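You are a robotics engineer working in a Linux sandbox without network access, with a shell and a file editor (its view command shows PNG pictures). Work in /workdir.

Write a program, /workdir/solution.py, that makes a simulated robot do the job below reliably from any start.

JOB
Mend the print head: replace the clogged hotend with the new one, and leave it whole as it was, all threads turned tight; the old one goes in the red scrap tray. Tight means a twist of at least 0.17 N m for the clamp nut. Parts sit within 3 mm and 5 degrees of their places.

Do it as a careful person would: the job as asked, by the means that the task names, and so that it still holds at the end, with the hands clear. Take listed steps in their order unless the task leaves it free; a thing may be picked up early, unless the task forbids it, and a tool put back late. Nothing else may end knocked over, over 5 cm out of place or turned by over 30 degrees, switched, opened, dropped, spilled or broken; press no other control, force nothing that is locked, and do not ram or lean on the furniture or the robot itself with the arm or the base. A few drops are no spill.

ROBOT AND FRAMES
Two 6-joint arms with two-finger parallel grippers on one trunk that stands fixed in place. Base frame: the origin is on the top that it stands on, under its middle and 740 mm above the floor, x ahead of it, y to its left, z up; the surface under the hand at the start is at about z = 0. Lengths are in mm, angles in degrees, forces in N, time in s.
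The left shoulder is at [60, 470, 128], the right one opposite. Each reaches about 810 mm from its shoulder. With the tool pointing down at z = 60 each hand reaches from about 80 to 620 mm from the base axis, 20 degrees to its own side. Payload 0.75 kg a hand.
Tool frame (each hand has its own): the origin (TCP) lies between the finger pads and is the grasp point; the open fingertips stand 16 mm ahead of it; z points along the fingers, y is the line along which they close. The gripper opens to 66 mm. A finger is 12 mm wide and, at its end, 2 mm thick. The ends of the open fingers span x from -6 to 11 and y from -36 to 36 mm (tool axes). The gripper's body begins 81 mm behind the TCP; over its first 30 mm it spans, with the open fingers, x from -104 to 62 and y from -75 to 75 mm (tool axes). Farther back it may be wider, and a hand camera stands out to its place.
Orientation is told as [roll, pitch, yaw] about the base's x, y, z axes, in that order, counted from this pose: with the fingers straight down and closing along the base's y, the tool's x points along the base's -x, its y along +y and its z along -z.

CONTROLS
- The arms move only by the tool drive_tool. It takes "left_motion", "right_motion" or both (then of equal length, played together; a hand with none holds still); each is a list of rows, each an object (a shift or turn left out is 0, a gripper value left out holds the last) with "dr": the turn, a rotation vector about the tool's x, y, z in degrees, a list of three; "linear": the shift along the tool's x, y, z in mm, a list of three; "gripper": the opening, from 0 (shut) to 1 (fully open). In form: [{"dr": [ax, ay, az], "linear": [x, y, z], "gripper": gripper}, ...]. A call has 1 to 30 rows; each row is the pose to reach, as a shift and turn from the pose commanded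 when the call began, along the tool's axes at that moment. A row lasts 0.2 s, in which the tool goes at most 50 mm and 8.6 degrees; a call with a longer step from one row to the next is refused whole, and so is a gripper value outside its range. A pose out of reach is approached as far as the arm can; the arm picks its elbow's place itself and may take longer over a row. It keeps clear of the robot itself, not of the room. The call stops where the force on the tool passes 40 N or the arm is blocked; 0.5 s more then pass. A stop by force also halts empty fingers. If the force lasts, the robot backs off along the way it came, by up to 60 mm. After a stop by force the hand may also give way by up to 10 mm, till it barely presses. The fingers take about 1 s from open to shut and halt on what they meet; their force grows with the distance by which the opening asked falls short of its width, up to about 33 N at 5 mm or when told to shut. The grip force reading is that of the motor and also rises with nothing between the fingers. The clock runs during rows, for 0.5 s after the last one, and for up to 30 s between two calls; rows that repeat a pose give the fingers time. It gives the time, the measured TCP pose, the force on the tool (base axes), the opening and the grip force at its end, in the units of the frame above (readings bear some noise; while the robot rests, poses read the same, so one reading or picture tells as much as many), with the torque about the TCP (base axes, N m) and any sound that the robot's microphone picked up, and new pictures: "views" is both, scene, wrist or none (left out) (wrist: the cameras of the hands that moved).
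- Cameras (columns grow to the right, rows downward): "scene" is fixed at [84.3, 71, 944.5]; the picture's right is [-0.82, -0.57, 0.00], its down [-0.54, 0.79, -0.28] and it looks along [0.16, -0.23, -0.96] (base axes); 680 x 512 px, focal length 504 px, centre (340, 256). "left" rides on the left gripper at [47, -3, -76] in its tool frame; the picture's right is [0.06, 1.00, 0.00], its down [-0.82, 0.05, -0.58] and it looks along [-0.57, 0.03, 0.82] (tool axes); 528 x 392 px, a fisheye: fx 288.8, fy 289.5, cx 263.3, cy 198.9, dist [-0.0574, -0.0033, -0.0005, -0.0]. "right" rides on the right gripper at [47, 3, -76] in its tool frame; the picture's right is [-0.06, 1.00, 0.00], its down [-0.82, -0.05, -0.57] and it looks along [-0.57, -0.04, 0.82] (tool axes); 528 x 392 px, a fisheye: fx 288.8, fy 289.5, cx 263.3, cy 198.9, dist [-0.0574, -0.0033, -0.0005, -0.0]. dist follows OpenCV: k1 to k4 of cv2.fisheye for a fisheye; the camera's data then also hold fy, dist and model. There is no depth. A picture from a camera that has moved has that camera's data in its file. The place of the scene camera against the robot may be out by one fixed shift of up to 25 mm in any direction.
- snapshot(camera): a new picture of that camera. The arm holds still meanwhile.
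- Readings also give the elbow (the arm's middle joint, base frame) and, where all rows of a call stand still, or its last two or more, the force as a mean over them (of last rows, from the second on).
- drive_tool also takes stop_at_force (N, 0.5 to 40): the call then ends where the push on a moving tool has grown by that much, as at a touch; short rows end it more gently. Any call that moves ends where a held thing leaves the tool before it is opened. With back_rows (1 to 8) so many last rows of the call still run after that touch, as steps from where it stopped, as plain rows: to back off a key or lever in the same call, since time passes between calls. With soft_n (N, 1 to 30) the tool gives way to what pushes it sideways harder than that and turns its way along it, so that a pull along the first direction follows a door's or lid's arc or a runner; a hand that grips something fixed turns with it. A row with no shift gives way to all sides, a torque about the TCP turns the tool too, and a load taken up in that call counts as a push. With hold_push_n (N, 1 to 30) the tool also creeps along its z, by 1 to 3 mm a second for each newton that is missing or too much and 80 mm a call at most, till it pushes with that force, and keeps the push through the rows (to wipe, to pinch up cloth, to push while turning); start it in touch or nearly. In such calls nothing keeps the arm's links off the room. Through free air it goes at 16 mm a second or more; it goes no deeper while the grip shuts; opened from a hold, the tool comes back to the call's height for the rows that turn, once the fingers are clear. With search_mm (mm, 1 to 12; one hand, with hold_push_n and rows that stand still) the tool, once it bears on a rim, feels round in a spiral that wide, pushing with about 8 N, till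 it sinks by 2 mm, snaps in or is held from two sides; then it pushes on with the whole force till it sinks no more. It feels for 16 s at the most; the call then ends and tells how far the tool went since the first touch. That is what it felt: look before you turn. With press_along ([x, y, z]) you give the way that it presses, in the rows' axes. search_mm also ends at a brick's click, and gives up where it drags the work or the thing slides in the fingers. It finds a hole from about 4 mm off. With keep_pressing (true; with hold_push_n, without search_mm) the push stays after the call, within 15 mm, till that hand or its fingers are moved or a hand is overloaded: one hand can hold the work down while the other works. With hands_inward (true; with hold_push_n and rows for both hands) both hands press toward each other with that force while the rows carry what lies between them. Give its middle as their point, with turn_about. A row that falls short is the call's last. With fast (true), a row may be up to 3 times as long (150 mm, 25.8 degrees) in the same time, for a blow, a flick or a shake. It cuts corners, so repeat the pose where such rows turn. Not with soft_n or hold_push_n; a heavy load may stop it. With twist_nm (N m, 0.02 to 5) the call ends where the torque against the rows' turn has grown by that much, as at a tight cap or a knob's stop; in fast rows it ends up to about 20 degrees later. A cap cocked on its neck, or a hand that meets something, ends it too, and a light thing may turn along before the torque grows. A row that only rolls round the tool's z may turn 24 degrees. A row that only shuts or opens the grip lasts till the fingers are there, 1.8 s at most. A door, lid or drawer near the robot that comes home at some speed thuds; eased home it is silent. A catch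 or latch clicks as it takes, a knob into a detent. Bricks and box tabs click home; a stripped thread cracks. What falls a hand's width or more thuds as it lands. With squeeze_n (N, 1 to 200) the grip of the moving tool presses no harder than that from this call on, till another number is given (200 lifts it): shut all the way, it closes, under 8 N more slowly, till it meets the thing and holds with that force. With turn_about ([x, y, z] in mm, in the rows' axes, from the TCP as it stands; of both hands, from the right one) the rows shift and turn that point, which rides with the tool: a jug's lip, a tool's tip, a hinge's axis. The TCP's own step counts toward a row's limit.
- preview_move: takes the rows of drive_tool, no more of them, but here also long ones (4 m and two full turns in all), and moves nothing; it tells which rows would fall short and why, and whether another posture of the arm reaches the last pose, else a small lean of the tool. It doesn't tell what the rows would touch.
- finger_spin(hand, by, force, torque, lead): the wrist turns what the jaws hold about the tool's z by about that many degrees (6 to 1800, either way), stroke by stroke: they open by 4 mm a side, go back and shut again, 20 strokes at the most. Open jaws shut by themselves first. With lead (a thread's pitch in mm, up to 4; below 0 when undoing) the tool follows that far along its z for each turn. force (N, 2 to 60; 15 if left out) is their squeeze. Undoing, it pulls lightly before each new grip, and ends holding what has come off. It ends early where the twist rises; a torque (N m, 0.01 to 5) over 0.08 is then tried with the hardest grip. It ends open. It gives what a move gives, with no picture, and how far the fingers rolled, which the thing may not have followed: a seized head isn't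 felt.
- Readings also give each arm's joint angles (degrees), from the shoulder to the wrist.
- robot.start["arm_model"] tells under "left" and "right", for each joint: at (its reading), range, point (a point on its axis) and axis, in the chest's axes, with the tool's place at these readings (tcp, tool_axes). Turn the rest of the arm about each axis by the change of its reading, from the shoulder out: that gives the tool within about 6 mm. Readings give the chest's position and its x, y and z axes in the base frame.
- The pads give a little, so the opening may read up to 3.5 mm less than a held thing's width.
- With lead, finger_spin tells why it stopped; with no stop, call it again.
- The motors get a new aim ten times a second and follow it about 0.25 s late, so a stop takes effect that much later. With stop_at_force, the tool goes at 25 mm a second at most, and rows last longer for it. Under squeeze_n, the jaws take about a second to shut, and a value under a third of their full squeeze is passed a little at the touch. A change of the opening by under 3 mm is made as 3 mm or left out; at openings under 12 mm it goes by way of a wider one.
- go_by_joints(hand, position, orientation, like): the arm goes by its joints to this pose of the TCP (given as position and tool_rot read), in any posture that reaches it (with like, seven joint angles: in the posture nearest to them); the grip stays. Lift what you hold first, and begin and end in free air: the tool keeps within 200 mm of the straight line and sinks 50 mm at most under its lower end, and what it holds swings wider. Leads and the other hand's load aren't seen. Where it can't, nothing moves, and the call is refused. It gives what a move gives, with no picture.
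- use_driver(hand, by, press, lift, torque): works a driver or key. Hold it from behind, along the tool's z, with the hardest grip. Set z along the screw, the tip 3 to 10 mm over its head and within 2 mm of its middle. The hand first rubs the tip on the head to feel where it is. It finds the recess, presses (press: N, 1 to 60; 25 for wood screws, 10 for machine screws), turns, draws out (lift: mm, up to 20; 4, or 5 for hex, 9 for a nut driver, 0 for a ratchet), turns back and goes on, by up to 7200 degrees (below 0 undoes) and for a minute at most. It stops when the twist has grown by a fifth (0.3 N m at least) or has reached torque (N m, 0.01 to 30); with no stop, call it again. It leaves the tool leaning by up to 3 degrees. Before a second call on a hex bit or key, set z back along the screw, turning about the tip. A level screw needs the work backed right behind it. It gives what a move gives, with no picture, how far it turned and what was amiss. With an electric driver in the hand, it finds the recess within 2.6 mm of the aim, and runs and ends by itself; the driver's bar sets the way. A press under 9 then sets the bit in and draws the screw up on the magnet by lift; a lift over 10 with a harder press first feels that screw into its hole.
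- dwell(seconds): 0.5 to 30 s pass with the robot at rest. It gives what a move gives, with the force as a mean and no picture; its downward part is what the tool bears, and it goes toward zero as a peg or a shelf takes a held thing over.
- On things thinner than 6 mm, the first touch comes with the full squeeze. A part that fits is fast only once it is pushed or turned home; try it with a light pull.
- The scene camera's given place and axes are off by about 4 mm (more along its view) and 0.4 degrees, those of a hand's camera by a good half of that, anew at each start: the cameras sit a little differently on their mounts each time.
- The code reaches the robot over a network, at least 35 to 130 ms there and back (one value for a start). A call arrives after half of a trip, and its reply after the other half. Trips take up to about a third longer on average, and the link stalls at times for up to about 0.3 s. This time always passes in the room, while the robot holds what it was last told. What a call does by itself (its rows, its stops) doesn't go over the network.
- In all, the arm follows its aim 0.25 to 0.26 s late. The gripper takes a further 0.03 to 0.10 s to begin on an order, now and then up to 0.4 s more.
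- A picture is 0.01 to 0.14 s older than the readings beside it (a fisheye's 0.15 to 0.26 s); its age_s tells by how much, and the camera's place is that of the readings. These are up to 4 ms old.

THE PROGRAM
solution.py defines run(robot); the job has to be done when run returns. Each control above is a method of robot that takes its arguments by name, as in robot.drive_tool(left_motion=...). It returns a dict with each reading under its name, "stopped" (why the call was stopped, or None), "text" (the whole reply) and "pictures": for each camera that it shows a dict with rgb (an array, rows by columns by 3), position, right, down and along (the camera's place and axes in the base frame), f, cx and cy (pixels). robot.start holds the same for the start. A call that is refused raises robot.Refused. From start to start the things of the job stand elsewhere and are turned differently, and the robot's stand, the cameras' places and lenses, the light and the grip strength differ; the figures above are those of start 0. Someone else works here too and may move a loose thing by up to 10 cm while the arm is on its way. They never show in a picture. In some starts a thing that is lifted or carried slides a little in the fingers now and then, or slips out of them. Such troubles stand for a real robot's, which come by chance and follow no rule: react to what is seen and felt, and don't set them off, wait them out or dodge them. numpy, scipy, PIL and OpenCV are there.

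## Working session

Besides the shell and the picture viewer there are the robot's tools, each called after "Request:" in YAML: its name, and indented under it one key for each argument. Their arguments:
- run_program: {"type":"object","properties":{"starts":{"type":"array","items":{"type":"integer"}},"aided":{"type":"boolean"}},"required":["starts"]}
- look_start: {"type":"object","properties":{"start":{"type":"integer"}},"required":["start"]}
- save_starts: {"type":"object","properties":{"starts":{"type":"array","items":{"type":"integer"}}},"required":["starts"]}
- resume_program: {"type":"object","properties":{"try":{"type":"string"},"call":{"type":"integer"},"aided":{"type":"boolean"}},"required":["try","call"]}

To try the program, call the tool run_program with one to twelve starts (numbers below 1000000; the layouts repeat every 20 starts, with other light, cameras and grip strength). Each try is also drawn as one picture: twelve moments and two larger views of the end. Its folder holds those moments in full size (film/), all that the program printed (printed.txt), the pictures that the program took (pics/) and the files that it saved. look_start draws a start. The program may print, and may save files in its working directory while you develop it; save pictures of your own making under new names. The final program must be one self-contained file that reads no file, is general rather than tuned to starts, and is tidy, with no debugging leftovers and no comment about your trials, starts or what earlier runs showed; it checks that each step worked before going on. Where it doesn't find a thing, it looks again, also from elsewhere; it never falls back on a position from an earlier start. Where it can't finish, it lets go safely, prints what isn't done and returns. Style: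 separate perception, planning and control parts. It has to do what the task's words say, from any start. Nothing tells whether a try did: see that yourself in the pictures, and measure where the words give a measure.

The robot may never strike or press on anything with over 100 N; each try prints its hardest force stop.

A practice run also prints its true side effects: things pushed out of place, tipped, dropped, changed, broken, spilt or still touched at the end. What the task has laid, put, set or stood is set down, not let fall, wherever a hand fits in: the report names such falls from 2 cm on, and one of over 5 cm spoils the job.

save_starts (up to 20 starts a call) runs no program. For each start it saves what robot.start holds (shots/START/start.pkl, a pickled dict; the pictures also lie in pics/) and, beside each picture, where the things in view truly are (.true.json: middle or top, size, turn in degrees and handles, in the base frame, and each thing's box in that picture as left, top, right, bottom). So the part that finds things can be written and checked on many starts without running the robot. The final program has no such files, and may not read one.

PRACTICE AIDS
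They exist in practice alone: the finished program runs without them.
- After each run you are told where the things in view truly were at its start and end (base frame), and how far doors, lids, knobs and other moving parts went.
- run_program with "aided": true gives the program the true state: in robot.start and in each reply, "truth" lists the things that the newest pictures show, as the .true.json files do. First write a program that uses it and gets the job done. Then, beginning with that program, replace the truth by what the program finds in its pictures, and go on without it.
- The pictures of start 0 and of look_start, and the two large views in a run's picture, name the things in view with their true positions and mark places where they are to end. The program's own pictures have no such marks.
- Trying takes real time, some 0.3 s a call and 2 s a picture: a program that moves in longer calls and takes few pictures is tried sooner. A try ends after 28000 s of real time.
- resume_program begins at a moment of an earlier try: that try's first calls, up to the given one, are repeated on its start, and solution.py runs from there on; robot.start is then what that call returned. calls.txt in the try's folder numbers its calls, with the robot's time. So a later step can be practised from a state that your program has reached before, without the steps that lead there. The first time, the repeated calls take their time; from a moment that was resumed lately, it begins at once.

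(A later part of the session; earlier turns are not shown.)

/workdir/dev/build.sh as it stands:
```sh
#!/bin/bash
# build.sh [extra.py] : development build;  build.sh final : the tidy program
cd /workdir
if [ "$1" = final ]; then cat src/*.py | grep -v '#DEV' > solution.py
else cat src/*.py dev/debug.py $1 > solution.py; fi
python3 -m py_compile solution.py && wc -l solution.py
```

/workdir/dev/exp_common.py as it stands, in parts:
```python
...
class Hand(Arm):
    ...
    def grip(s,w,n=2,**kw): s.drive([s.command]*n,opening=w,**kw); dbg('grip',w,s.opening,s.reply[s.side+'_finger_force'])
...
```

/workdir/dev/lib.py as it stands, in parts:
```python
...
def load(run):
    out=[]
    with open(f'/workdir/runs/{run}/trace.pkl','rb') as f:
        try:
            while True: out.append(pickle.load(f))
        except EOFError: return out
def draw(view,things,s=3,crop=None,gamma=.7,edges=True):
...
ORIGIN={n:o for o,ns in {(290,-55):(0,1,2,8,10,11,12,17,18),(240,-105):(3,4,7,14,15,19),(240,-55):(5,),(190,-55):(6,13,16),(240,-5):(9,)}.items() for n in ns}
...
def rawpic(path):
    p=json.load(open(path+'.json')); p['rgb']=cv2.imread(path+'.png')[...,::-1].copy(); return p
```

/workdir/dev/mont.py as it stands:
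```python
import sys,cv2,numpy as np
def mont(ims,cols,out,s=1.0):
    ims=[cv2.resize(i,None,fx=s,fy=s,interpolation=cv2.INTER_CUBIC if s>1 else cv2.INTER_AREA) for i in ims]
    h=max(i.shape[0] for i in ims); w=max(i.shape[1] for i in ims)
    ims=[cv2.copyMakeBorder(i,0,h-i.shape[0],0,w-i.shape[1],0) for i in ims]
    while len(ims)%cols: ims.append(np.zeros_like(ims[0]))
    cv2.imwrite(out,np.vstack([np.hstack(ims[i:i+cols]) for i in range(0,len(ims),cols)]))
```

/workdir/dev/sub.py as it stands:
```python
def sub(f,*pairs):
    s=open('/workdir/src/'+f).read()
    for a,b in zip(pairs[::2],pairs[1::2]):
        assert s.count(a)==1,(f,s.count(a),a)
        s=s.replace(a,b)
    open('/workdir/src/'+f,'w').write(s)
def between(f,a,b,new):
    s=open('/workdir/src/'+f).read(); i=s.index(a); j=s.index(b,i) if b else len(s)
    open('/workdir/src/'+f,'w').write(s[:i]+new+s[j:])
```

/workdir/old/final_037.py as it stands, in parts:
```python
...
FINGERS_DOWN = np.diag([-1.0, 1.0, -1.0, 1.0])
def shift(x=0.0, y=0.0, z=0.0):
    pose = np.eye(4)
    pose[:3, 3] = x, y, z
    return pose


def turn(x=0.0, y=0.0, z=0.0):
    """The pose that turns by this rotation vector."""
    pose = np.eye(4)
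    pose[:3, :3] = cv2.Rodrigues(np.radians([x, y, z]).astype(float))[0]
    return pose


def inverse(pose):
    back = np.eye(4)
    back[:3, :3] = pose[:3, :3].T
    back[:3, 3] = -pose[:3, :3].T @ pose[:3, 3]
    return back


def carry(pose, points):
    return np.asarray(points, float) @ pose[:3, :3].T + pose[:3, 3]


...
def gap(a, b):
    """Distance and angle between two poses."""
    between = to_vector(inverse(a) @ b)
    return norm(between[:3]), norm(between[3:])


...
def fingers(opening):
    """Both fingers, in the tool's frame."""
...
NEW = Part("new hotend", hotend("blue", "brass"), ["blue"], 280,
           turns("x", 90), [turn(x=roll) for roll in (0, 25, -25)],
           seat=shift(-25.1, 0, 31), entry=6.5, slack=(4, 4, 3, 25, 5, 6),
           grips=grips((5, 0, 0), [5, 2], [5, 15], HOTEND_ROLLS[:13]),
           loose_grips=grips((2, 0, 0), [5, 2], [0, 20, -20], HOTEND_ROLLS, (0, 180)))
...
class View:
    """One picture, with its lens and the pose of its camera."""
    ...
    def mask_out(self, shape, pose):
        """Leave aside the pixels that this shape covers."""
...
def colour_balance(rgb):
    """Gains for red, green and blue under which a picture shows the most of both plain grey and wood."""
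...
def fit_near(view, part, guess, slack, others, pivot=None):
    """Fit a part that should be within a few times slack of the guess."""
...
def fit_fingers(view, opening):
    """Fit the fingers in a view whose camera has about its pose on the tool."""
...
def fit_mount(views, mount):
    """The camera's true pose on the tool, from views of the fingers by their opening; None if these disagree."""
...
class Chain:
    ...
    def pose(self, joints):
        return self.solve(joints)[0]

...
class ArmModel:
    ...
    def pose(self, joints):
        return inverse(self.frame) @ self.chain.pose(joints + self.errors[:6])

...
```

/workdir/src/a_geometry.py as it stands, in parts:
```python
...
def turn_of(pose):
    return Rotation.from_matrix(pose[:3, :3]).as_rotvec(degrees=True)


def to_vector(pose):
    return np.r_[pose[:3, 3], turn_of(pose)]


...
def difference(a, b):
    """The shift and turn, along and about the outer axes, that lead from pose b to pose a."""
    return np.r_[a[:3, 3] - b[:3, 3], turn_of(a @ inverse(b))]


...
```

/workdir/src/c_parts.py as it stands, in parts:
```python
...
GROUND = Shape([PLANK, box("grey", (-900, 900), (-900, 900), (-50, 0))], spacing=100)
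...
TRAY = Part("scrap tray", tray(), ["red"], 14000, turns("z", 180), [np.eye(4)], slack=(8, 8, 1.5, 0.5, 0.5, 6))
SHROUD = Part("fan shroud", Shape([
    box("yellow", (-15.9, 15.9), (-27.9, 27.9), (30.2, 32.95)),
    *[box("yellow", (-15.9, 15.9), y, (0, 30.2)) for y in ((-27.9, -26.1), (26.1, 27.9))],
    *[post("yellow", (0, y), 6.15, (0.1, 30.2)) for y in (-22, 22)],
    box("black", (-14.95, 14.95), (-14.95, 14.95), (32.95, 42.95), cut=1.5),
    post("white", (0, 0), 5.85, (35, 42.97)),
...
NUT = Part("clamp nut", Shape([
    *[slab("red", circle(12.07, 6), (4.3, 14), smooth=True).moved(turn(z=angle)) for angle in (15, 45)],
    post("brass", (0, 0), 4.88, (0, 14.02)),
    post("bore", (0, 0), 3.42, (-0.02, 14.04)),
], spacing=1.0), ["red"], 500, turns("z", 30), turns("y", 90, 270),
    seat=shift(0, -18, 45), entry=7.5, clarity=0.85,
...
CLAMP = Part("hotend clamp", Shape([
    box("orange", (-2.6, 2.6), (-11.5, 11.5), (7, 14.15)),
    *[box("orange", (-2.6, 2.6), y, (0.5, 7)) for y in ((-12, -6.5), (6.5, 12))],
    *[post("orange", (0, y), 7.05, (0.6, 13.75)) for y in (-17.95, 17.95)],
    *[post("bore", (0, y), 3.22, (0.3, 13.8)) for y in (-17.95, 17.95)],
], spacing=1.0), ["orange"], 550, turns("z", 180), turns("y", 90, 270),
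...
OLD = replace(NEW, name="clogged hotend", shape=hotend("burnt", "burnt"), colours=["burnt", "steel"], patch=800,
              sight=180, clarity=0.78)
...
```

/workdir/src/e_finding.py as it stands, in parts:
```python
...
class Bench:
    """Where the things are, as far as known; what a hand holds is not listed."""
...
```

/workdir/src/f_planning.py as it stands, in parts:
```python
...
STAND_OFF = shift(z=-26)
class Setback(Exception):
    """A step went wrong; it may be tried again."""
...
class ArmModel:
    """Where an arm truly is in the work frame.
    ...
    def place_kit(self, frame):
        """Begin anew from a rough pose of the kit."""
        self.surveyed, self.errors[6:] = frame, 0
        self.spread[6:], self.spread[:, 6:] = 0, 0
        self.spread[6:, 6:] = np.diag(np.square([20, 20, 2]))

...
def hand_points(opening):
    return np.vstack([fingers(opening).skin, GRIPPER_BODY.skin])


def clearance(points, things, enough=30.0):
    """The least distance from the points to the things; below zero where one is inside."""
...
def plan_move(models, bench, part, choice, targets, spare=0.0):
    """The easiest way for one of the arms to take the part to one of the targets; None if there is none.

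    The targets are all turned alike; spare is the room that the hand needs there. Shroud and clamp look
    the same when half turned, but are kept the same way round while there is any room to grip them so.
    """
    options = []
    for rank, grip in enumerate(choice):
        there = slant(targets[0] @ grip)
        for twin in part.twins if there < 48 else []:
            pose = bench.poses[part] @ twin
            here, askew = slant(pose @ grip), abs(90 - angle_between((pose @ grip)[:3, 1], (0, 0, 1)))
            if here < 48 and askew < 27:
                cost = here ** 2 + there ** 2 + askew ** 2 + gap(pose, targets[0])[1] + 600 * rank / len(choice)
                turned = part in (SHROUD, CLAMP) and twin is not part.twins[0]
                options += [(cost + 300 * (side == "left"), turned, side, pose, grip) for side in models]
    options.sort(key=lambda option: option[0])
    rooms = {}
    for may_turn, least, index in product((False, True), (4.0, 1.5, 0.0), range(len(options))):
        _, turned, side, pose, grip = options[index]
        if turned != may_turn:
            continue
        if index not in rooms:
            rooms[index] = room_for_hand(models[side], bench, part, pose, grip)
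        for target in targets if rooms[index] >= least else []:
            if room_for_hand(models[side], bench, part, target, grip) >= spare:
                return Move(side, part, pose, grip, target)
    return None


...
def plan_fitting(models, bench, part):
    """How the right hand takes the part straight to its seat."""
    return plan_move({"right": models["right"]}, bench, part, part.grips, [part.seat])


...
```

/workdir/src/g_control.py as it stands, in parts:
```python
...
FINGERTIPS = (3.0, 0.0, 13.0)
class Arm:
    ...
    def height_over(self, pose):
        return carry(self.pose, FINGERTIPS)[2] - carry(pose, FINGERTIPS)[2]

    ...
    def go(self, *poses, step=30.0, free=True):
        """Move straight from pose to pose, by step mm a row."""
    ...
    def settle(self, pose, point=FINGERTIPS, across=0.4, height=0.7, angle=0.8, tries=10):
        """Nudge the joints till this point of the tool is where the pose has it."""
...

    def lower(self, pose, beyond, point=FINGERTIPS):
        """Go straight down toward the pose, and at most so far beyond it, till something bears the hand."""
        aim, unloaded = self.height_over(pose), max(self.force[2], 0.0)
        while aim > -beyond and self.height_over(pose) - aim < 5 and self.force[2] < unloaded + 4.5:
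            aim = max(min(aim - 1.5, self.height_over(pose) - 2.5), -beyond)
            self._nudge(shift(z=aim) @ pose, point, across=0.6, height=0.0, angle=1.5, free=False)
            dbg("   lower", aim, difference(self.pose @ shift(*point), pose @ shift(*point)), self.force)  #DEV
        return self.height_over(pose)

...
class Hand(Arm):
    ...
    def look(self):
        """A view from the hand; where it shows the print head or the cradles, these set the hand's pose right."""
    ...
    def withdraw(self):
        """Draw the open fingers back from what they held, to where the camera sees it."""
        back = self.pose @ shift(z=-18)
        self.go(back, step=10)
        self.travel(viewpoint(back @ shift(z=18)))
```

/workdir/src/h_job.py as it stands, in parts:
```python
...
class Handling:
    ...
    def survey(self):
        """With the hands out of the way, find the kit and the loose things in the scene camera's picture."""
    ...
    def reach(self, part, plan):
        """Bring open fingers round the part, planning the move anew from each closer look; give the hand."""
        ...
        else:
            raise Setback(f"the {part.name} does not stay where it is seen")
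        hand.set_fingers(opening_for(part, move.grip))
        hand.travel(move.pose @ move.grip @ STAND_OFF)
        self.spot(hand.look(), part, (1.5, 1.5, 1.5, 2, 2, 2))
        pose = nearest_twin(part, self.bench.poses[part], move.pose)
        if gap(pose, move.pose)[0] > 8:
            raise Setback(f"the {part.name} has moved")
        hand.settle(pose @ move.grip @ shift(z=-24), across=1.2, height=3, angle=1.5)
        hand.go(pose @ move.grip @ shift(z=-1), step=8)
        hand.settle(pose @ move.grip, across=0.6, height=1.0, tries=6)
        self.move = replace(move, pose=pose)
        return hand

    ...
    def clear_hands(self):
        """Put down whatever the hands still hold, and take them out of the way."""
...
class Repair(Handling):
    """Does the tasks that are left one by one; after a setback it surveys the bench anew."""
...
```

View /workdir/view/end_close.png

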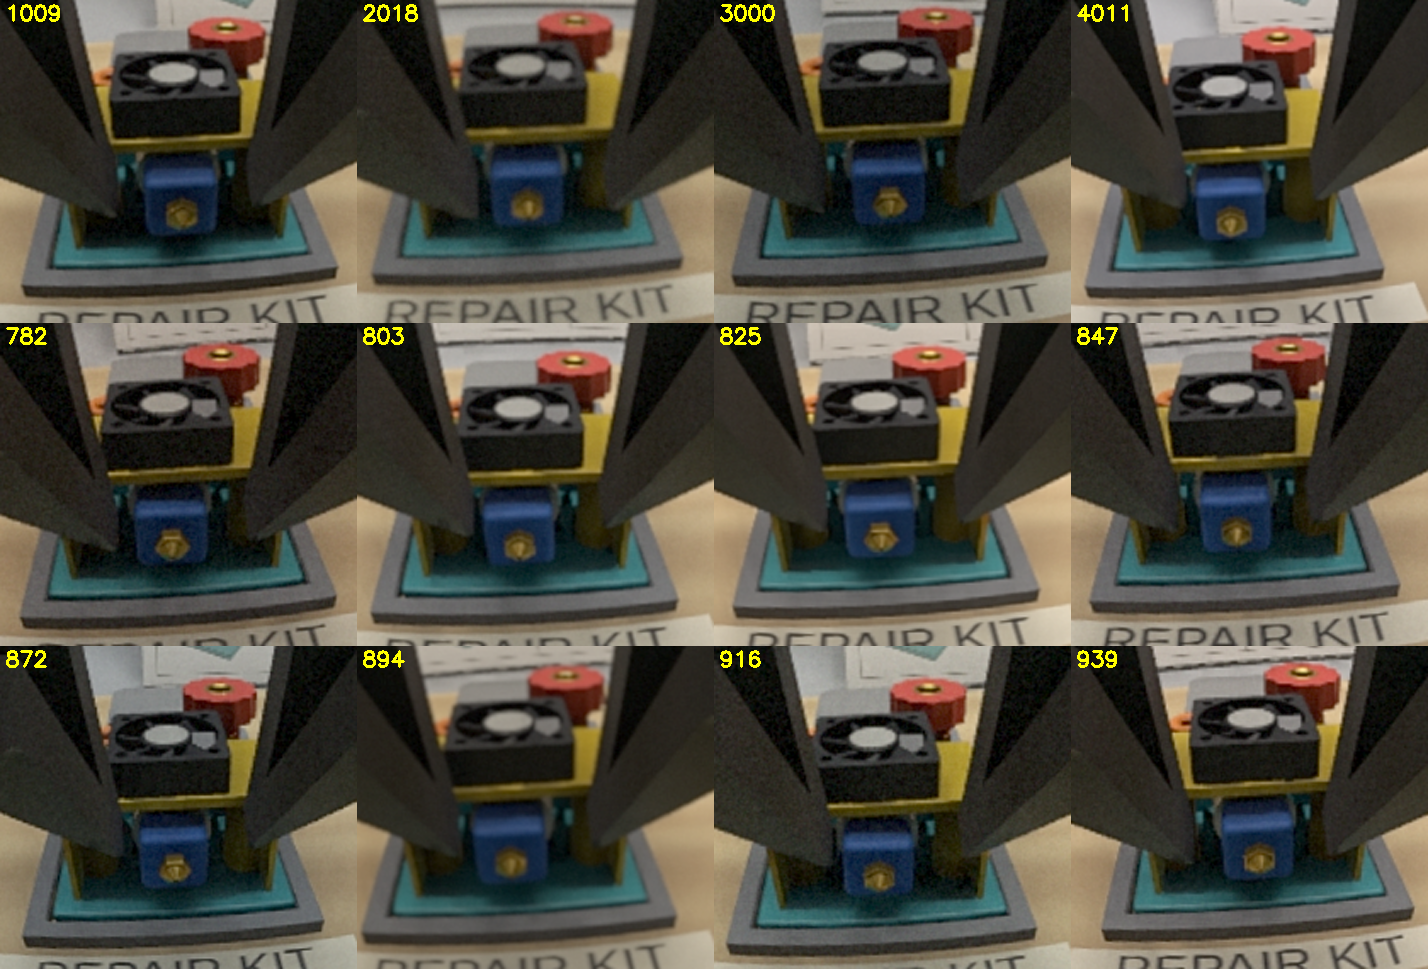

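View /workdir/view/setbacks.png

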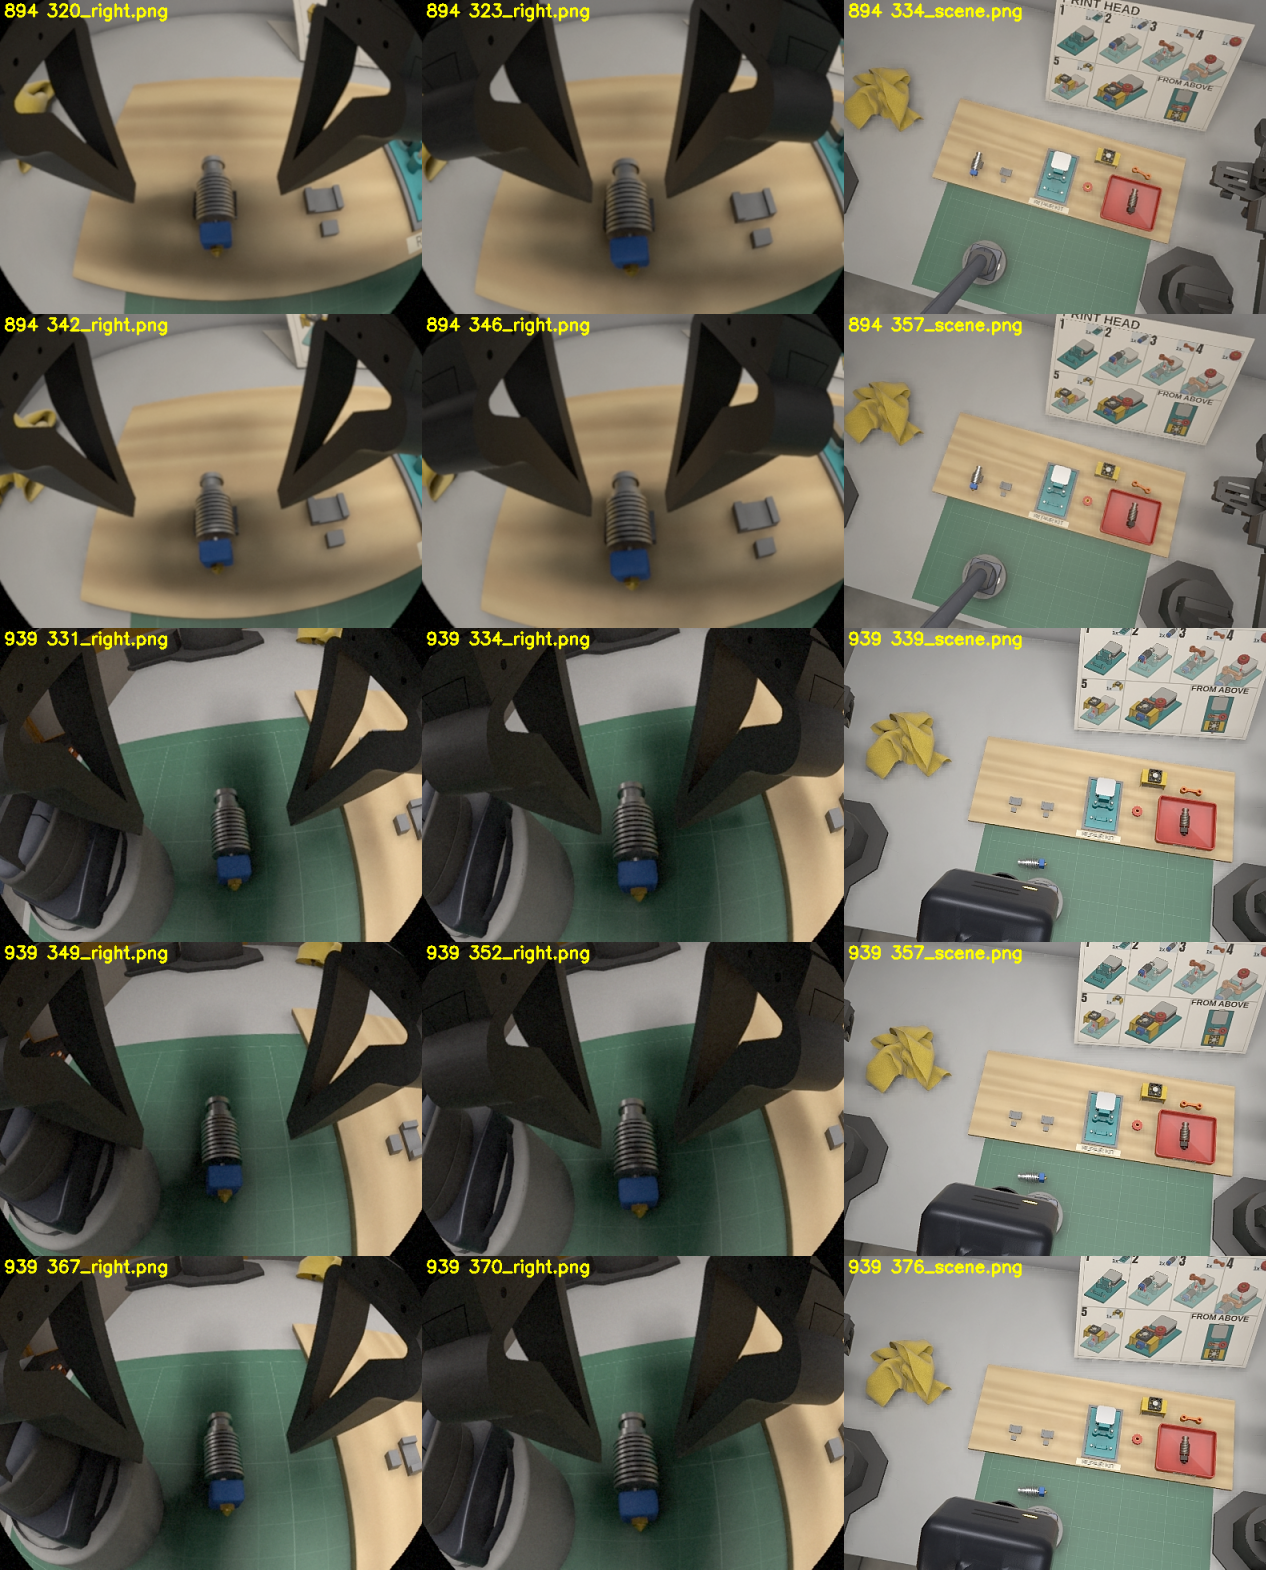

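```bash
cd /workdir && python3 - <<'EOF'
import glob,os
for n,pic in ((939,'334'),(894,'323')):
    P=[os.path.basename(p) for p in sorted(glob.glob(f'runs/040_start{n}/pics/*.png')) if not os.path.basename(p).startswith('000')]
    C=open(f'runs/040_start{n}/calls.txt').read().strip().split('\n'); S=[i for i,c in enumerate(C) if 'snapshot' in c]
    k=[p[:3] for p in P].index(pic); print(n,len(P),len(S),C[S[k]:S[k+1]+1])
EOF
cat > solution.py <<'EOF'
def run(robot):
    print({k: v for k, v in robot.start.items() if k.startswith("right") or k == "time"})
    robot.snapshot(camera="right")
    robot.snapshot(camera="scene")
EOF
```

```text
939 120 120 ['295 399.8 s snapshot', '296 400.8 s drive_tool', '297 402.1 s drive_tool', '298 403.1 s drive_tool', '299 407.1 s drive_tool', '300 407.2 s snapshot']
894 102 102 ['285 425.9 s snapshot', '286 427.7 s drive_tool', '287 428.5 s drive_tool', '288 429.4 s drive_tool', '289 430.3 s drive_tool', '290 431.1 s drive_tool', '291 432.0 s drive_tool', '292 432.8 s drive_tool', '293 434.1 s drive_tool', '294 435.3 s drive_tool', '295 439.9 s drive_tool', '296 440.0 s snapshot']
```

Request:
resume_program:
  try: "040_start939"
  call: 297

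```text
start 939: the program ran to its end; ended at 402 s after 2 calls; force stops 0; side effects: none; picture: runs/041_start939/film.png
truly, at the start (base frame, mm): new hotend middle [85.0, 30.0, 11.0], turned 6.0 degrees; hotend clamp middle [240.0, -105.0, 38.0], turned -90.0 degrees; clamp nut middle [240.0, -123.0, 52.0], turned -90.0 degrees; fan shroud middle [209.0, -105.0, 37.0], turned -90.0 degrees; clogged hotend middle [215.0, -105.0, 31.0], turned -90.0 degrees; red scrap tray top [230.0, -295.0, 13.0], turned -90.0 degrees; yellow towel middle [325.0, 389.0, 25.0], its own corners [[355.0, 489.0, 8.0], [255.0, 408.0, 1.0], [299.0, 268.0, 3.0], [374.0, 436.0, 15.0]], 20% lying open; red scrap tray middle [230.0, -295.0, 20.0], turned -90.0 degrees; print head leaflet middle [549.0, -210.0, 133.0], turned -85.0 degrees; print head carriage middle [247.0, -105.0, 30.0], turned -90.0 degrees; repair kit board middle [270.0, -105.0, 8.0], turned -90.0 degrees
truly, at the end (base frame, mm): new hotend middle [85.0, 30.0, 11.0], turned 6.0 degrees; hotend clamp middle [310.0, -303.0, 16.0], turned -91.0 degrees; clamp nut middle [240.0, -184.0, 16.0], turned -169.0 degrees; fan shroud middle [321.0, -212.0, 31.0], turned -90.0 degrees; clogged hotend middle [229.0, -291.0, 24.0], turned -90.0 degrees; print head carriage middle [246.0, -105.0, 30.0], turned -90.0 degrees; repair kit board middle [269.0, -104.0, 8.0], turned -90.0 degrees; yellow towel middle [325.0, 389.0, 25.0], its own corners [[355.0, 489.0, 8.0], [255.0, 408.0, 1.0], [299.0, 268.0, 3.0], [374.0, 436.0, 15.0]], 20% lying open; red scrap tray middle [230.0, -294.0, 20.0], turned -90.0 degrees
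{'time': 402.1, 'right_position': [86.0, 44.2, 24.0], 'right_tool_rot': [14.2, -7.6, 92.3], 'right_contact_force': [-0.7, -4.7, 15.2], 'right_wrist_torque': [-0.35, -0.21, -0.09], 'right_gripper_width': 32.0, 'right_finger_force': 0.1, 'right_joint angles': [81.2, 35.4, 0.0, 78.6, 17.4, 62.4, -19.7], 'right_elbow': [93.9, -250.1, 338.0], "right joints allow a turn about the tool's z of": [190.0, -150.0]}
```

Request:
resume_program:
  try: "040_start894"
  call: 293

```text
start 894: the program ran to its end; ended at 434 s after 2 calls; force stops 0; side effects: printhead board is still touched; picture: runs/042_start894/film.png
truly, at the start (base frame, mm): new hotend middle [217.0, 94.0, 24.0], turned -85.0 degrees; hotend clamp middle [240.0, -105.0, 38.0], turned -90.0 degrees; clamp nut middle [240.0, -123.0, 52.0], turned -90.0 degrees; fan shroud middle [209.0, -105.0, 37.0], turned -90.0 degrees; clogged hotend middle [215.0, -105.0, 31.0], turned -90.0 degrees; red scrap tray top [230.0, -295.0, 13.0], turned -90.0 degrees; yellow towel middle [325.0, 389.0, 25.0], its own corners [[355.0, 489.0, 8.0], [255.0, 408.0, 1.0], [299.0, 268.0, 3.0], [374.0, 436.0, 15.0]], 20% lying open; red scrap tray middle [230.0, -295.0, 20.0], turned -90.0 degrees; print head leaflet middle [546.0, -222.0, 133.0], turned -86.0 degrees; print head carriage middle [247.0, -105.0, 30.0], turned -90.0 degrees; repair kit board middle [270.0, -105.0, 8.0], turned -90.0 degrees
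truly, at the end (base frame, mm): new hotend middle [217.0, 95.0, 24.0], turned -87.0 degrees; hotend clamp middle [311.0, -303.0, 16.0], turned -104.0 degrees; clamp nut middle [240.0, -184.0, 16.0], turned 166.0 degrees; fan shroud middle [322.0, -212.0, 31.0], turned -91.0 degrees; clogged hotend middle [233.0, -298.0, 24.0], turned -89.0 degrees; red scrap tray top [231.0, -295.0, 13.0], turned -90.0 degrees; print head carriage middle [247.0, -105.0, 30.0], turned -90.0 degrees; repair kit board middle [270.0, -105.0, 8.0], turned -90.0 degrees; yellow towel middle [325.0, 389.0, 25.0], its own corners [[355.0, 489.0, 8.0], [255.0, 408.0, 1.0], [299.0, 268.0, 3.0], [374.0, 436.0, 15.0]], 20% lying open; red scrap tray middle [231.0, -295.0, 20.0], turned -90.0 degrees; print head leaflet middle [546.0, -222.0, 133.0], turned -86.0 degrees
{'time': 434.1, 'right_position': [221.2, 98.7, 31.0], 'right_tool_rot': [6.4, -2.9, -2.9], 'right_contact_force': [-0.1, 0.7, 1.5], 'right_mean force': [0.22, 0.97, 0.95], 'right_wrist_torque': [-0.01, -0.02, -0.16], 'right_gripper_width': 28.2, 'right_finger_force': 33.4, 'right_joint angles': [74.7, 50.9, 0.0, 47.2, -1.5, 75.1, 77.6], 'right_elbow': [131.1, -209.0, 271.1], "right joints allow a turn about the tool's z of": [90.0, -250.0]}
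```

```bash
cd /workdir && cp old/final_037.py solution.py && cat > dev/t_depth.py <<'EOF'
exec(open('/workdir/dev/lib.py').read())
import glob
def told(pos,rot):
    t=shift(*pos); t[:3,:3]=Rotation.from_euler('xyz',rot,degrees=True).as_matrix(); return t@FINGERS_DOWN
ims=[]
for run,res,pos,rot,w,pic,true in (('040_start939','041_start939',[86.0,44.2,24.0],[14.2,-7.6,92.3],32,'334',shift(85,30,11)@turn(z=96)),('040_start894','042_start894',[221.2,98.7,31.0],[6.4,-2.9,-2.9],28,'323',shift(217,95,24.3)@turn(z=3))):
    f=sorted(glob.glob(f'runs/{res}/pics/*_right.png'))[-1][:-4]; p=rawpic(f)
    mount0=inverse(told(pos,rot))@View(p).told
    R=[q[:-4] for q in sorted(glob.glob(f'runs/{run}/pics/*_right.png'))]
    T=[View(rawpic(q)).told for q in R[:12]]; k=[i for i in range(2,11) if gap(T[i],T[i+1])[0]<1.5][0]
    bal=colour_balance(rawpic(R[k-1])['rgb'])
    dbg=print; mount=fit_mount({44:View(rawpic(R[k]),bal),66:View(rawpic(R[k+1]),bal)},mount0); dbg=lambda *a:0
    v=View(p,bal); v.pose=mount; ff=fit_fingers(v,w); print('fingers now',ff.score,ff.state)
    v.mask_out(fingers(w),np.eye(4)); guess=inverse(told(pos,rot))@true
    g=fit_near(v,NEW,guess,(6,6,6,25,8,8),[]); g=fit_near(v,NEW,g.pose,(3,3,3,25,5,5),[])
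    print(run,'merit',g.merit,'hotend in tool',g.pose[:3,3],'tips in hotend',carry(inverse(g.pose),[(3,-w/2,16),(3,w/2,16)]).ravel())
    ims.append(draw(v,[(NEW.shape,g.pose)],s=2,crop=((0,0,16),(160,130))))
    s=rawpic(sorted(glob.glob(f'runs/{res}/pics/*_scene.png'))[-1][:-4]); ims.append(draw(View(s),[],s=2,crop=(pos,(160,130)))[::-1,::-1].copy())
mont(ims,2,'view/a.png')
EOF
python3 dev/t_depth.py
```

```text
mount 0.5602578054576711 [-0.88  0.06 -1.84  0.11  0.01 -0.05]
mount 0.5660104376863971 [-0.93  0.07 -1.86  0.14  0.03 -0.08]
fingers now 0.4472720108072039 [ 0.01  0.09 -0.09  0.02 -0.01 -0.02]
040_start939 merit 0.29737405823566376 hotend in tool [10.32  3.5  10.31] tips in hotend [  7.97 -19.22  -5.78   8.38  12.68  -3.32]
mount 0.563467476838351 [ 3.6   1.83 -0.71  0.13 -0.01 -0.2 ]
mount 0.5629170702194184 [ 3.54  1.75 -0.52  0.13  0.01 -0.2 ]
fingers now 0.5307351627713807 [-0.03  0.58 -1.78  0.1   0.01 -0.08]
040_start894 merit 0.5414989336302755 hotend in tool [8.01 0.35 4.8 ] tips in hotend [  5.9  -13.81 -11.45   6.16  14.15  -9.94]
```

View /workdir/view/a.png

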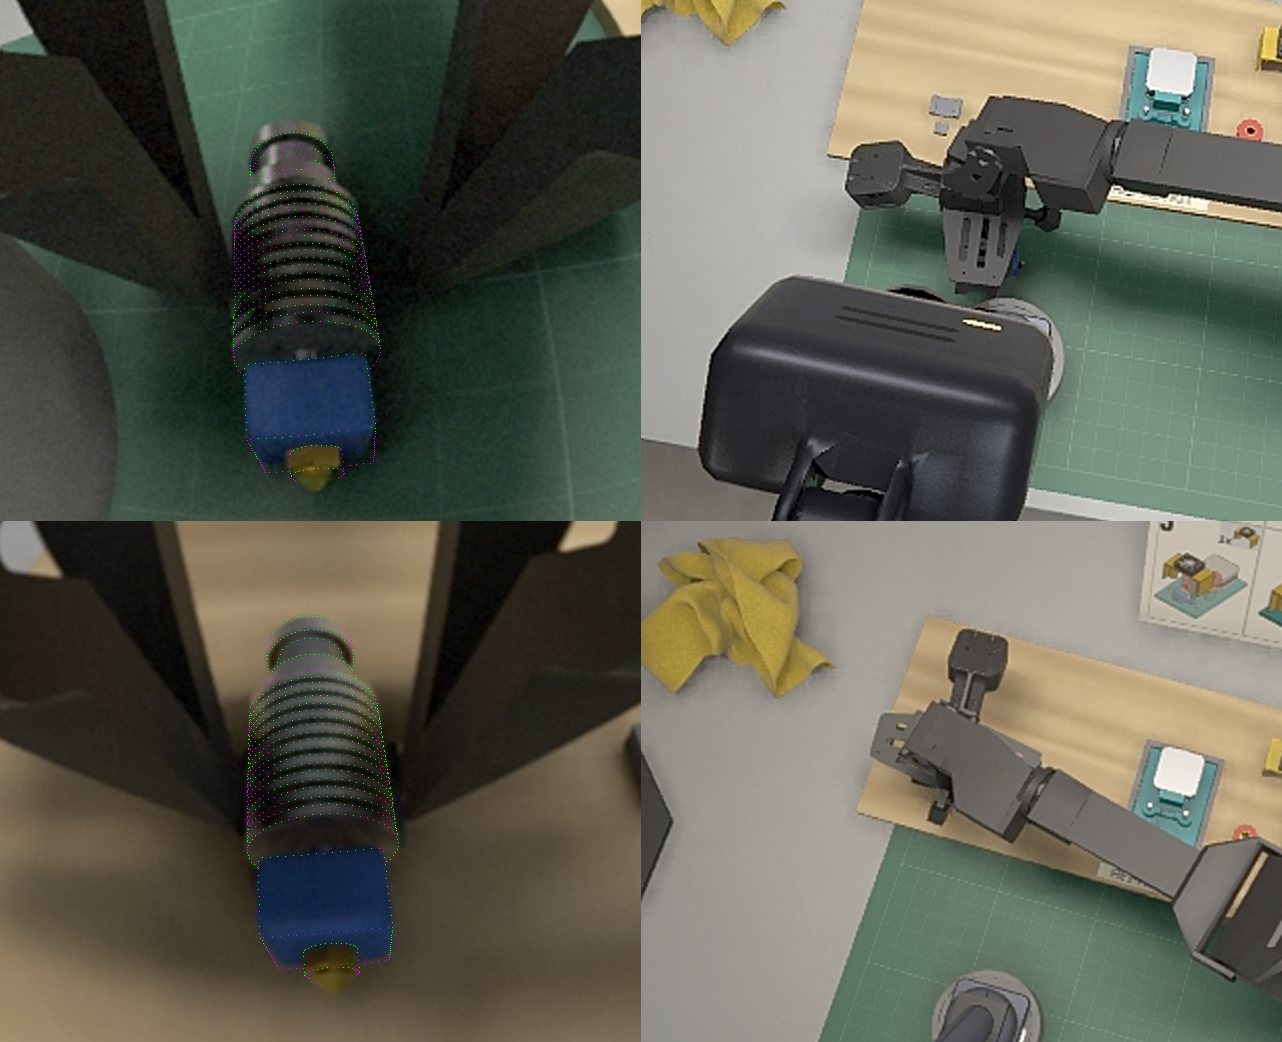

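```bash
cd /workdir && cat dev/debug.py && cat > dev/x_grab.py <<'EOF'

def run(robot):
    r = Repair(robot); B = r.bench
    B.poses.update({SHROUD: shift(81,-107,9.3), NUT: shift(0,-79,9.3), CLAMP: shift(70,-198,9.3), OLD: shift(-9,-189,24)})
    r.survey()
    for k in range(3):
        try:
            hand = r.reach(NEW, plan_fitting)
            v = hand.look(); f = fit_near(v, NEW, r.move.pose, (4,4,4,10,5,5), [])
            print("AT GRIP off", difference(hand.pose, f.pose @ r.move.grip).round(1), "model off", difference(hand.pose, r.move.pose @ r.move.grip).round(1), "F", hand.force, "grip", to_vector(r.move.grip@FINGERS_DOWN).round())
            hand.withdraw()
        except Setback as s:
            print("SETBACK", s); dbg("SETBACK", s)
        r.clear_hands(); r.survey()
EOF
dev/build.sh dev/x_grab.py
```

```text
import pickle, time as _time
np.set_printoptions(precision=2, suppress=True, linewidth=200)
_log = None
PICS = []
def trace(kind, **data):
    global _log
    if _log is None: _log = open('trace.pkl', 'wb')
    if 'reply' in data: data['reply'] = {k: v for k, v in data['reply'].items() if k not in ('pictures', 'arm_model')}
    pickle.dump(dict(kind=kind, **data), _log); _log.flush()
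def dbg(*a):
    with open('dbg.txt', 'a') as f: print(*[('%.2f' % x if isinstance(x, (float, np.floating)) else np.array(x) if isinstance(x, tuple) else x) for x in a], file=f)
def keep_view(h, view):
    PICS.append(1)
    trace('pic', tag='', side=h.side, pic=h.shot['pictures'][h.side], bal=h.balance, mount=h.mount, w=h.opening, cam=view.pose, q=h.joints,
          parts={p.name: T for p, T in h.bench.poses.items()}, held=h.held and (h.held.name, h.pose @ inverse(h.grip)), truth=h.shot.get('truth'))
def keep_scene(pic, view):
    dbg('  scene', len(PICS)); PICS.append(1)
    trace('pic', tag='scene', side='scene', pic=pic, bal=colour_balance(pic['rgb']), mount=None, cam=view.pose, parts={'repair kit': np.eye(4)}, held=None)
def keep_fit(part, fit): trace('fit', name=part.name, pose=fit.pose, n=len(PICS) - 1)
def save_state(job, n):
    hs = {}
    for s, h in job.hands.items():
        d = {k: v for k, v in h.__dict__.items() if k not in ('robot', 'bench', 'model', 'chain', 'held', 'reply', 'shot')}
        hs[s] = (d, {k: v for k, v in h.model.__dict__.items() if k != 'chain'}, h.held and h.held.name)
    t = max(h.reply['time'] for h in job.hands.values())
    trace('state', n=n, t=t, hands=hs, poses={p.name: T for p, T in job.bench.poses.items()}); dbg('state', n, 't', t)
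def load_state(robot, run, n):
    T = []
    with open(f'/workdir/runs/{run}/trace.pkl', 'rb') as f:
        try:
            while True: T.append(pickle.load(f))
        except EOFError: pass
    st = [t for t in T if t['kind'] == 'state' and t['n'] == n][-1]
    robot.start['arm_model'] = [t for t in T if t['kind'] == 'start'][0]['start']['arm_model']
    trace('start', start=robot.start)
    job = Repair(robot); P = {p.name: p for p in (KIT, TRAY, SHROUD, NUT, CLAMP, OLD, NEW)}
    job.bench.poses = {P[k]: v for k, v in st['poses'].items()}
    for s, (d, m, held) in st['hands'].items():
        h = job.hands[s]; h.__dict__.update(d); h.model.__dict__.update(m); h.held = P.get(held)
    return job
def TILT(hand): return [(x['name'][:5], x['centre'], x.get('yaw'), x.get('tilt')) for x in hand.robot.snapshot(camera='right').get('truth') or [] if x['name'] in ('new hotend', 'print head carriage')] if 'truth' in hand.reply else ''
def finished_job(robot, run):
    job = load_state(robot, run, 0)
    with open(f'/workdir/runs/{run}/trace.pkl', 'rb') as f:
        try:
            while True:
                t = pickle.load(f)
                if t['kind'] == 'state': st = t
        except EOFError: pass
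    job = Repair(robot)
    job.bench.poses.update({NEW: NEW.seat, OLD: st['poses'][OLD.name], TRAY: st['poses'][TRAY.name]})
    job.bench.fastened |= {NUT, SHROUD}
    for s, h in job.hands.items():
        d, m, _ = st['hands'][s]; h.model.__dict__.update(m); h.mount, h.balance, h.calibrated, h.resting = d['mount'], d['balance'], True, True
    return job
2043 solution.py
```

Request:
resume_program:
  try: "040_start894"
  call: 295

```text
start 894: the program ran to its end; ended at 589 s after 77 calls; force stops 0; side effects: none; picture: runs/043_start894/film.png
truly, at the start (base frame, mm): new hotend middle [217.0, 94.0, 24.0], turned -85.0 degrees; hotend clamp middle [240.0, -105.0, 38.0], turned -90.0 degrees; clamp nut middle [240.0, -123.0, 52.0], turned -90.0 degrees; fan shroud middle [209.0, -105.0, 37.0], turned -90.0 degrees; clogged hotend middle [215.0, -105.0, 31.0], turned -90.0 degrees; red scrap tray top [230.0, -295.0, 13.0], turned -90.0 degrees; yellow towel middle [325.0, 389.0, 25.0], its own corners [[355.0, 489.0, 8.0], [255.0, 408.0, 1.0], [299.0, 268.0, 3.0], [374.0, 436.0, 15.0]], 20% lying open; red scrap tray middle [230.0, -295.0, 20.0], turned -90.0 degrees; print head leaflet middle [546.0, -222.0, 133.0], turned -86.0 degrees; print head carriage middle [247.0, -105.0, 30.0], turned -90.0 degrees; repair kit board middle [270.0, -105.0, 8.0], turned -90.0 degrees
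truly, at the end (base frame, mm): new hotend middle [217.0, 95.0, 24.0], turned -87.0 degrees; hotend clamp middle [311.0, -303.0, 16.0], turned -104.0 degrees; clamp nut middle [240.0, -184.0, 16.0], turned 166.0 degrees; fan shroud middle [322.0, -212.0, 31.0], turned -91.0 degrees; clogged hotend middle [233.0, -298.0, 24.0], turned -89.0 degrees; red scrap tray top [231.0, -295.0, 13.0], turned -90.0 degrees; yellow towel middle [325.0, 389.0, 25.0], its own corners [[355.0, 489.0, 8.0], [255.0, 408.0, 1.0], [299.0, 268.0, 3.0], [374.0, 436.0, 15.0]], 20% lying open; red scrap tray middle [231.0, -295.0, 20.0], turned -90.0 degrees; print head leaflet middle [546.0, -222.0, 133.0], turned -86.0 degrees; print head carriage middle [247.0, -105.0, 30.0], turned -90.0 degrees; repair kit board middle [270.0, -105.0, 8.0], turned -90.0 degrees
AT GRIP off [-0.3  0.  -0.2  0.7 -0.5 -0.1] model off [-0.6 -0.   0.3  0.6 -0.1  0.1] F [ 2.   6.7 -1. ] grip [ 7. -2. 11.  8. -5. -0.]
AT GRIP off [ 0.2  0.1 -0.6  0.2 -0.3 -0.2] model off [ 0.1 -0.  -0.3 -0.  -0.1 -0.2] F [0.3 1.2 1.5] grip [ 7. -2. 11.  8. -5. -0.]
AT GRIP off [ 0.6  0.3 -3.3 -3.7 -0.8  0.1] model off [ 0.3 -0.4 -2.8 -0.5 -0.2  0.3] F [-0.7  1.5 -1.4] grip [ 7. -2. 11.  8. -5. -0.]
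```

```bash
cd /workdir && grep -v "merits\|mount" runs/043_start894/dbg.txt | grep "settle\|spot new\|reach" | cut -c1-130; python3 - <<'EOF'
exec(open('/workdir/dev/lib.py').read())
T=[t for t in load('043_start894') if t['kind']=='drive' and t['side']=='right']
for t in T:
    if t['pose'][2,3]<70: print(t['reply']['time'],t['pose'][:3,3].round(1),(t['cmd']-t['q']).round(2),t['q'][1:3].round(2),t['reply']['right_contact_force'])
EOF
```

```text
  spot new hotend 0.54 37.38 [-22.99 201.39  20.46   0.07   0.57   2.62]
reach new hotend right [-16.   199.71  34.46   8.18  -4.24   2.23] to [-18.33  -1.98  45.07   7.99  -4.99  -0.35]
  spot new hotend 0.56 330.41 [-22.92 199.68  23.36  -1.72  -0.69   3.2 ]
  spot new hotend 0.58 398.94 [-23.07 199.72  23.64  -1.96  -0.75   3.21]
   settle 2 [ 0.32  0.88  0.32  0.32 -0.18 -0.18]
   settle 3 [ 0.41 -0.18 -0.55 -0.58  0.12 -0.12]
  spot new hotend 0.55 37.97 [-23.63 200.64  23.61   0.17   0.31   3.08]
reach new hotend right [-16.69 198.99  37.64   8.3   -4.46   2.7 ] to [-18.33  -1.98  45.07   7.99  -4.99  -0.35]
  spot new hotend 0.53 237.32 [-22.91 199.92  22.93  -1.88  -0.93   3.17]
  spot new hotend 0.57 367.08 [-23.17 199.81  23.7   -2.17  -0.64   3.29]
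   settle 5 [-0.77 -0.19  0.15 -0.05  0.14  0.29]
   settle 0 [ 0.07 -0.45  0.12  0.05  0.13  0.18]
  spot new hotend 0.54 37.49 [-23.69 200.63  23.66   0.13   0.36   3.07]
reach new hotend right [-16.73 198.99  37.69   8.25  -4.41   2.68] to [-18.33  -1.98  45.07   7.99  -4.99  -0.35]
  spot new hotend 0.56 288.28 [-23.07 199.73  23.32  -2.21  -0.77   3.18]
  spot new hotend 0.59 386.73 [-23.1  199.71  23.62  -2.25  -0.64   3.24]
   settle 0 [ 0.32  0.94  0.5   0.1  -0.17  0.22]
   settle 5 [-0.44  0.4   2.53  0.43  0.19 -0.28]
  spot new hotend 0.54 37.60 [-23.65 200.64  23.59   0.04   0.33   3.04]
491.7 [-16.7 194.8  57.2] [-0.05  0.6  -1.54  1.06  0.4  -0.21] [46.45 50.4 ] [-1.0, -5.5, -1.0]
492.9 [-15.8 196.7  55.9] [ 0.26  0.27 -1.33  1.11  0.54 -0.01] [46.64 50.35] [0.5, 1.5, 1.2]
493.7 [-18.6 195.5  58.3] [ 0.17 -0.73 -0.95  1.17 -0.01 -0.04] [46.58 49.93] [0.1, -0.5, -1.3]
495.2 [-16.9 197.4  29.4] [ 0.01  0.96 -1.47  0.9   0.48 -0.  ] [48.61 51.69] [0.4, 0.4, 1.5]
496.1 [-16.8 197.8  29.1] [-0.05 -1.12 -1.56  1.17  0.24 -0.1 ] [48.6  51.78] [1.5, 3.8, -0.2]
496.9 [-16.9 197.3  31.3] [-0.06 -1.13 -1.53  1.08  0.22 -0.05] [48.34 51.84] [-0.1, 2.0, -1.6]
497.8 [-16.6 199.   35.4] [-0.06 -0.72 -1.86  1.08  0.57 -0.02] [47.75 52.23] [2.0, 6.7, -1.0]
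499.7 [-18.5 195.8  49.8] [ 0.17 -1.08 -2.08  1.15  0.64 -0.08] [46.48 51.75] [0.7, 1.1, -2.3]
532.6 [-20.9 197.2  61.6] [-0.07  0.67 -1.23  0.84 -0.07 -0.16] [46.27 49.98] [-1.4, -4.4, -0.6]
533.8 [-20.1 196.7  49.7] [-0.2   0.45 -1.04  1.03 -0.19 -0.16] [47.67 49.5 ] [-1.4, -4.4, -0.7]
534.6 [-19.4 195.8  54.6] [-0.23 -0.76 -1.69  1.    0.33 -0.  ] [46.97 49.91] [1.1, 6.4, -0.2]
535.5 [-17.6 195.6  56.4] [-0.11 -0.9  -1.53  1.01  0.16  0.11] [46.77 49.96] [1.4, 5.1, -0.1]
536.6 [-17.  196.4  58.7] [ 0.18 -1.03 -1.04  0.92 -0.14  0.14] [46.78 49.52] [0.3, -0.6, -1.0]
537.4 [-17.7 196.7  58.6] [ 0.2   0.13 -1.41  0.99  0.15 -0.1 ] [46.72 49.66] [1.2, 3.8, 0.2]
538.9 [-16.3 199.5  34.8] [-0.09  0.74 -0.8   1.3  -0.13 -0.37] [48.69 50.51] [0.3, 1.2, 1.5]
540.8 [-18.1 196.6  51.4] [ 0.16 -0.93 -1.71  1.05  0.31  0.12] [47.24 50.  ] [0.7, 0.8, -1.8]
569.0 [-32.5 197.1  68.9] [ 0.06  0.5  -1.87  1.11  0.71  0.05] [43.89 52.92] [-1.0, -5.1, -0.3]
571.5 [-33.3 197.1  69.4] [ 0.06  0.49 -1.89  1.11  0.73  0.05] [43.9  52.93] [-1.3, -6.3, -1.1]
573.4 [-18.9 195.4  58.1] [ 0.04  0.57 -1.68  0.74  0.45 -0.12] [46.71 49.74] [-0.8, -5.3, -0.8]
575.1 [-16.4 197.5  29.1] [-0.06  0.94 -1.39  0.96  0.28 -0.22] [49.19 50.61] [0.3, -1.0, 2.1]
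576.0 [-16.1 198.1  30.4] [ 0.05 -1.04 -1.39  1.1  -0.   -0.18] [49.2  50.35] [0.0, 0.5, -1.2]
576.9 [-15.7 198.7  32.3] [ 0.1  -1.11 -1.33  0.96  0.16 -0.1 ] [49.12 50.16] [-0.6, 1.4, -0.6]
577.7 [-15.7 198.7  32.3] [ 0.18 -1.1  -1.48  1.08  0.3   0.12] [49.09 50.22] [1.4, 2.9, -0.6]
578.6 [-15.7 198.7  32.3] [ 0.2  -1.13 -1.42  1.02  0.24  0.06] [49.09 50.22] [0.5, 1.3, -0.8]
579.5 [-15.7 198.7  32.3] [ 0.22 -1.15 -1.42  1.02  0.24  0.06] [49.09 50.22] [-0.5, 0.8, -0.9]
580.3 [-15.7 198.7  32.3] [ 0.25 -1.16 -1.42  1.02  0.24  0.06] [49.09 50.22] [-0.7, 1.5, -1.4]
582.2 [-17.2 197.1  47.9] [ 0.28 -1.29 -1.49  1.01  0.36  0.09] [48.01 49.2 ] [0.7, 2.0, -2.5]
584.1 [-33.4 197.6  68.7] [-0.06 -0.87 -1.92  0.95  0.79  0.35] [46.39 48.23] [0.6, 3.8, -0.8]
```

```bash
cd /workdir && cat > /tmp/e.py <<'EOF'
exec(open('/workdir/dev/sub.py').read())
sub('h_job.py','''        hand.settle(pose @ move.grip @ shift(z=-24), across=1.2, height=3, angle=1.5)
        hand.go(pose @ move.grip @ shift(z=-1), step=8)
        hand.settle(pose @ move.grip, across=0.6, height=1.0, tries=6)
''','''        hand.approach(pose @ move.grip)
''')
sub('g_control.py','''    def lower(self, pose, beyond, point=FINGERTIPS):
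''','''    def approach(self, pose):
        """Go from the stand-off to the pose; a hand that sinks too deep comes again, and stops shorter."""
        for short in (1, 4, 7):
            self.settle(pose @ shift(z=-24), across=1.2, height=3, angle=1.5)
            self.go(pose @ shift(z=-short), step=8)
            self.settle(pose, across=0.6, height=1.0, tries=6)
            if self.height_over(pose) > -2:
                return
            dbg("  TOO DEEP", self.height_over(pose))  #DEV
            self.go(pose @ STAND_OFF, step=8)
        raise Setback(f"the {self.side} hand sinks too deep")

    def lower(self, pose, beyond, point=FINGERTIPS):
''')
EOF
python3 /tmp/e.py; cat > /tmp/t.py <<'EOF'
exec(open('/workdir/dev/lib.py').read())
st=pickle.load(open('shots/19/start.pkl','rb')); M={s:ArmModel(st,s) for s in ('right','left')}
for m in M.values(): m.place_kit(shift(*ORIGIN[19]))
B=Bench(); B.poses.update({SHROUD: shift(81,-107,9.3), NUT: shift(0,-79,9.3), CLAMP: shift(70,-198,9.3), OLD: shift(-9,-189,24),TRAY:shift(-10,-190,9.3)})
for name,P in (('939',shift(-155,135,11)@turn(z=96)),('free',shift(-30,80,20.3)@turn(z=20))):
  out=[]
  for roll in (-40,-29,-20,-10,0,10,20,29,40):
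    B.poses[NEW]=P@turn(x=roll); m=plan_fitting(M,B,NEW)
    out.append(m and (roll,round(turn_of(m.grip@FINGERS_DOWN)[0]),round(-carry(m.grip,(3,0,16))[2]),round(float(clearance(carry(m.pose@m.grip,hand_points(33)),[(GROUND,np.eye(4))])),1)))
  print(name,*out)
EOF
python3 /tmp/t.py; python3 - <<'EOF'
exec(open('/workdir/dev/sub.py').read())
sub('f_planning.py','there ** 2 + askew ** 2 + gap','there ** 2 + 3 * askew ** 2 + gap')
EOF
python3 /tmp/t.py
```

```text
939 (-40, -24, 2, 0.5) None (-20, 24, 5, 4.2) (-10, 20, 5, 2.4) (0, 12, 5, 1.8) (10, 0, 5, 2.4) (20, -8, 5, 1.8) (29, -16, 5, 1.5) (40, -24, 5, 0.6)
free (-40, 24, 2, 3.4) (-29, 20, 5, 2.7) (-20, 12, 5, 3.0) (-10, 4, 5, 3.6) (0, 0, 5, 5.5) (10, -4, 5, 3.6) (20, -12, 5, 3.0) (29, -20, 5, 2.7) (40, -24, 5, 0.6)
939 (-40, -24, 2, 0.5) None (-20, 24, 5, 4.2) (-10, 20, 5, 2.4) (0, 8, 2, 5.9) (10, 0, 5, 2.4) (20, -8, 5, 1.8) (29, -16, 5, 1.5) (40, -24, 5, 0.6)
free (-40, 24, 2, 3.4) (-29, 24, 5, 3.9) (-20, 16, 5, 4.2) (-10, 8, 5, 4.9) (0, 0, 5, 5.5) (10, -8, 5, 4.9) (20, -16, 5, 4.2) (29, -24, 5, 3.9) (40, -24, 5, 0.6)
```

```bash
cd /workdir && python3 - <<'EOF'
exec(open('/workdir/dev/sub.py').read())
sub('f_planning.py','there ** 2 + 3 * askew ** 2 + gap','there ** 2 + askew ** 2 + gap')
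EOF
sed -i 's/range(3)/range(4)/' dev/x_grab.py; dev/build.sh dev/x_grab.py
```

```text
2053 solution.py
```

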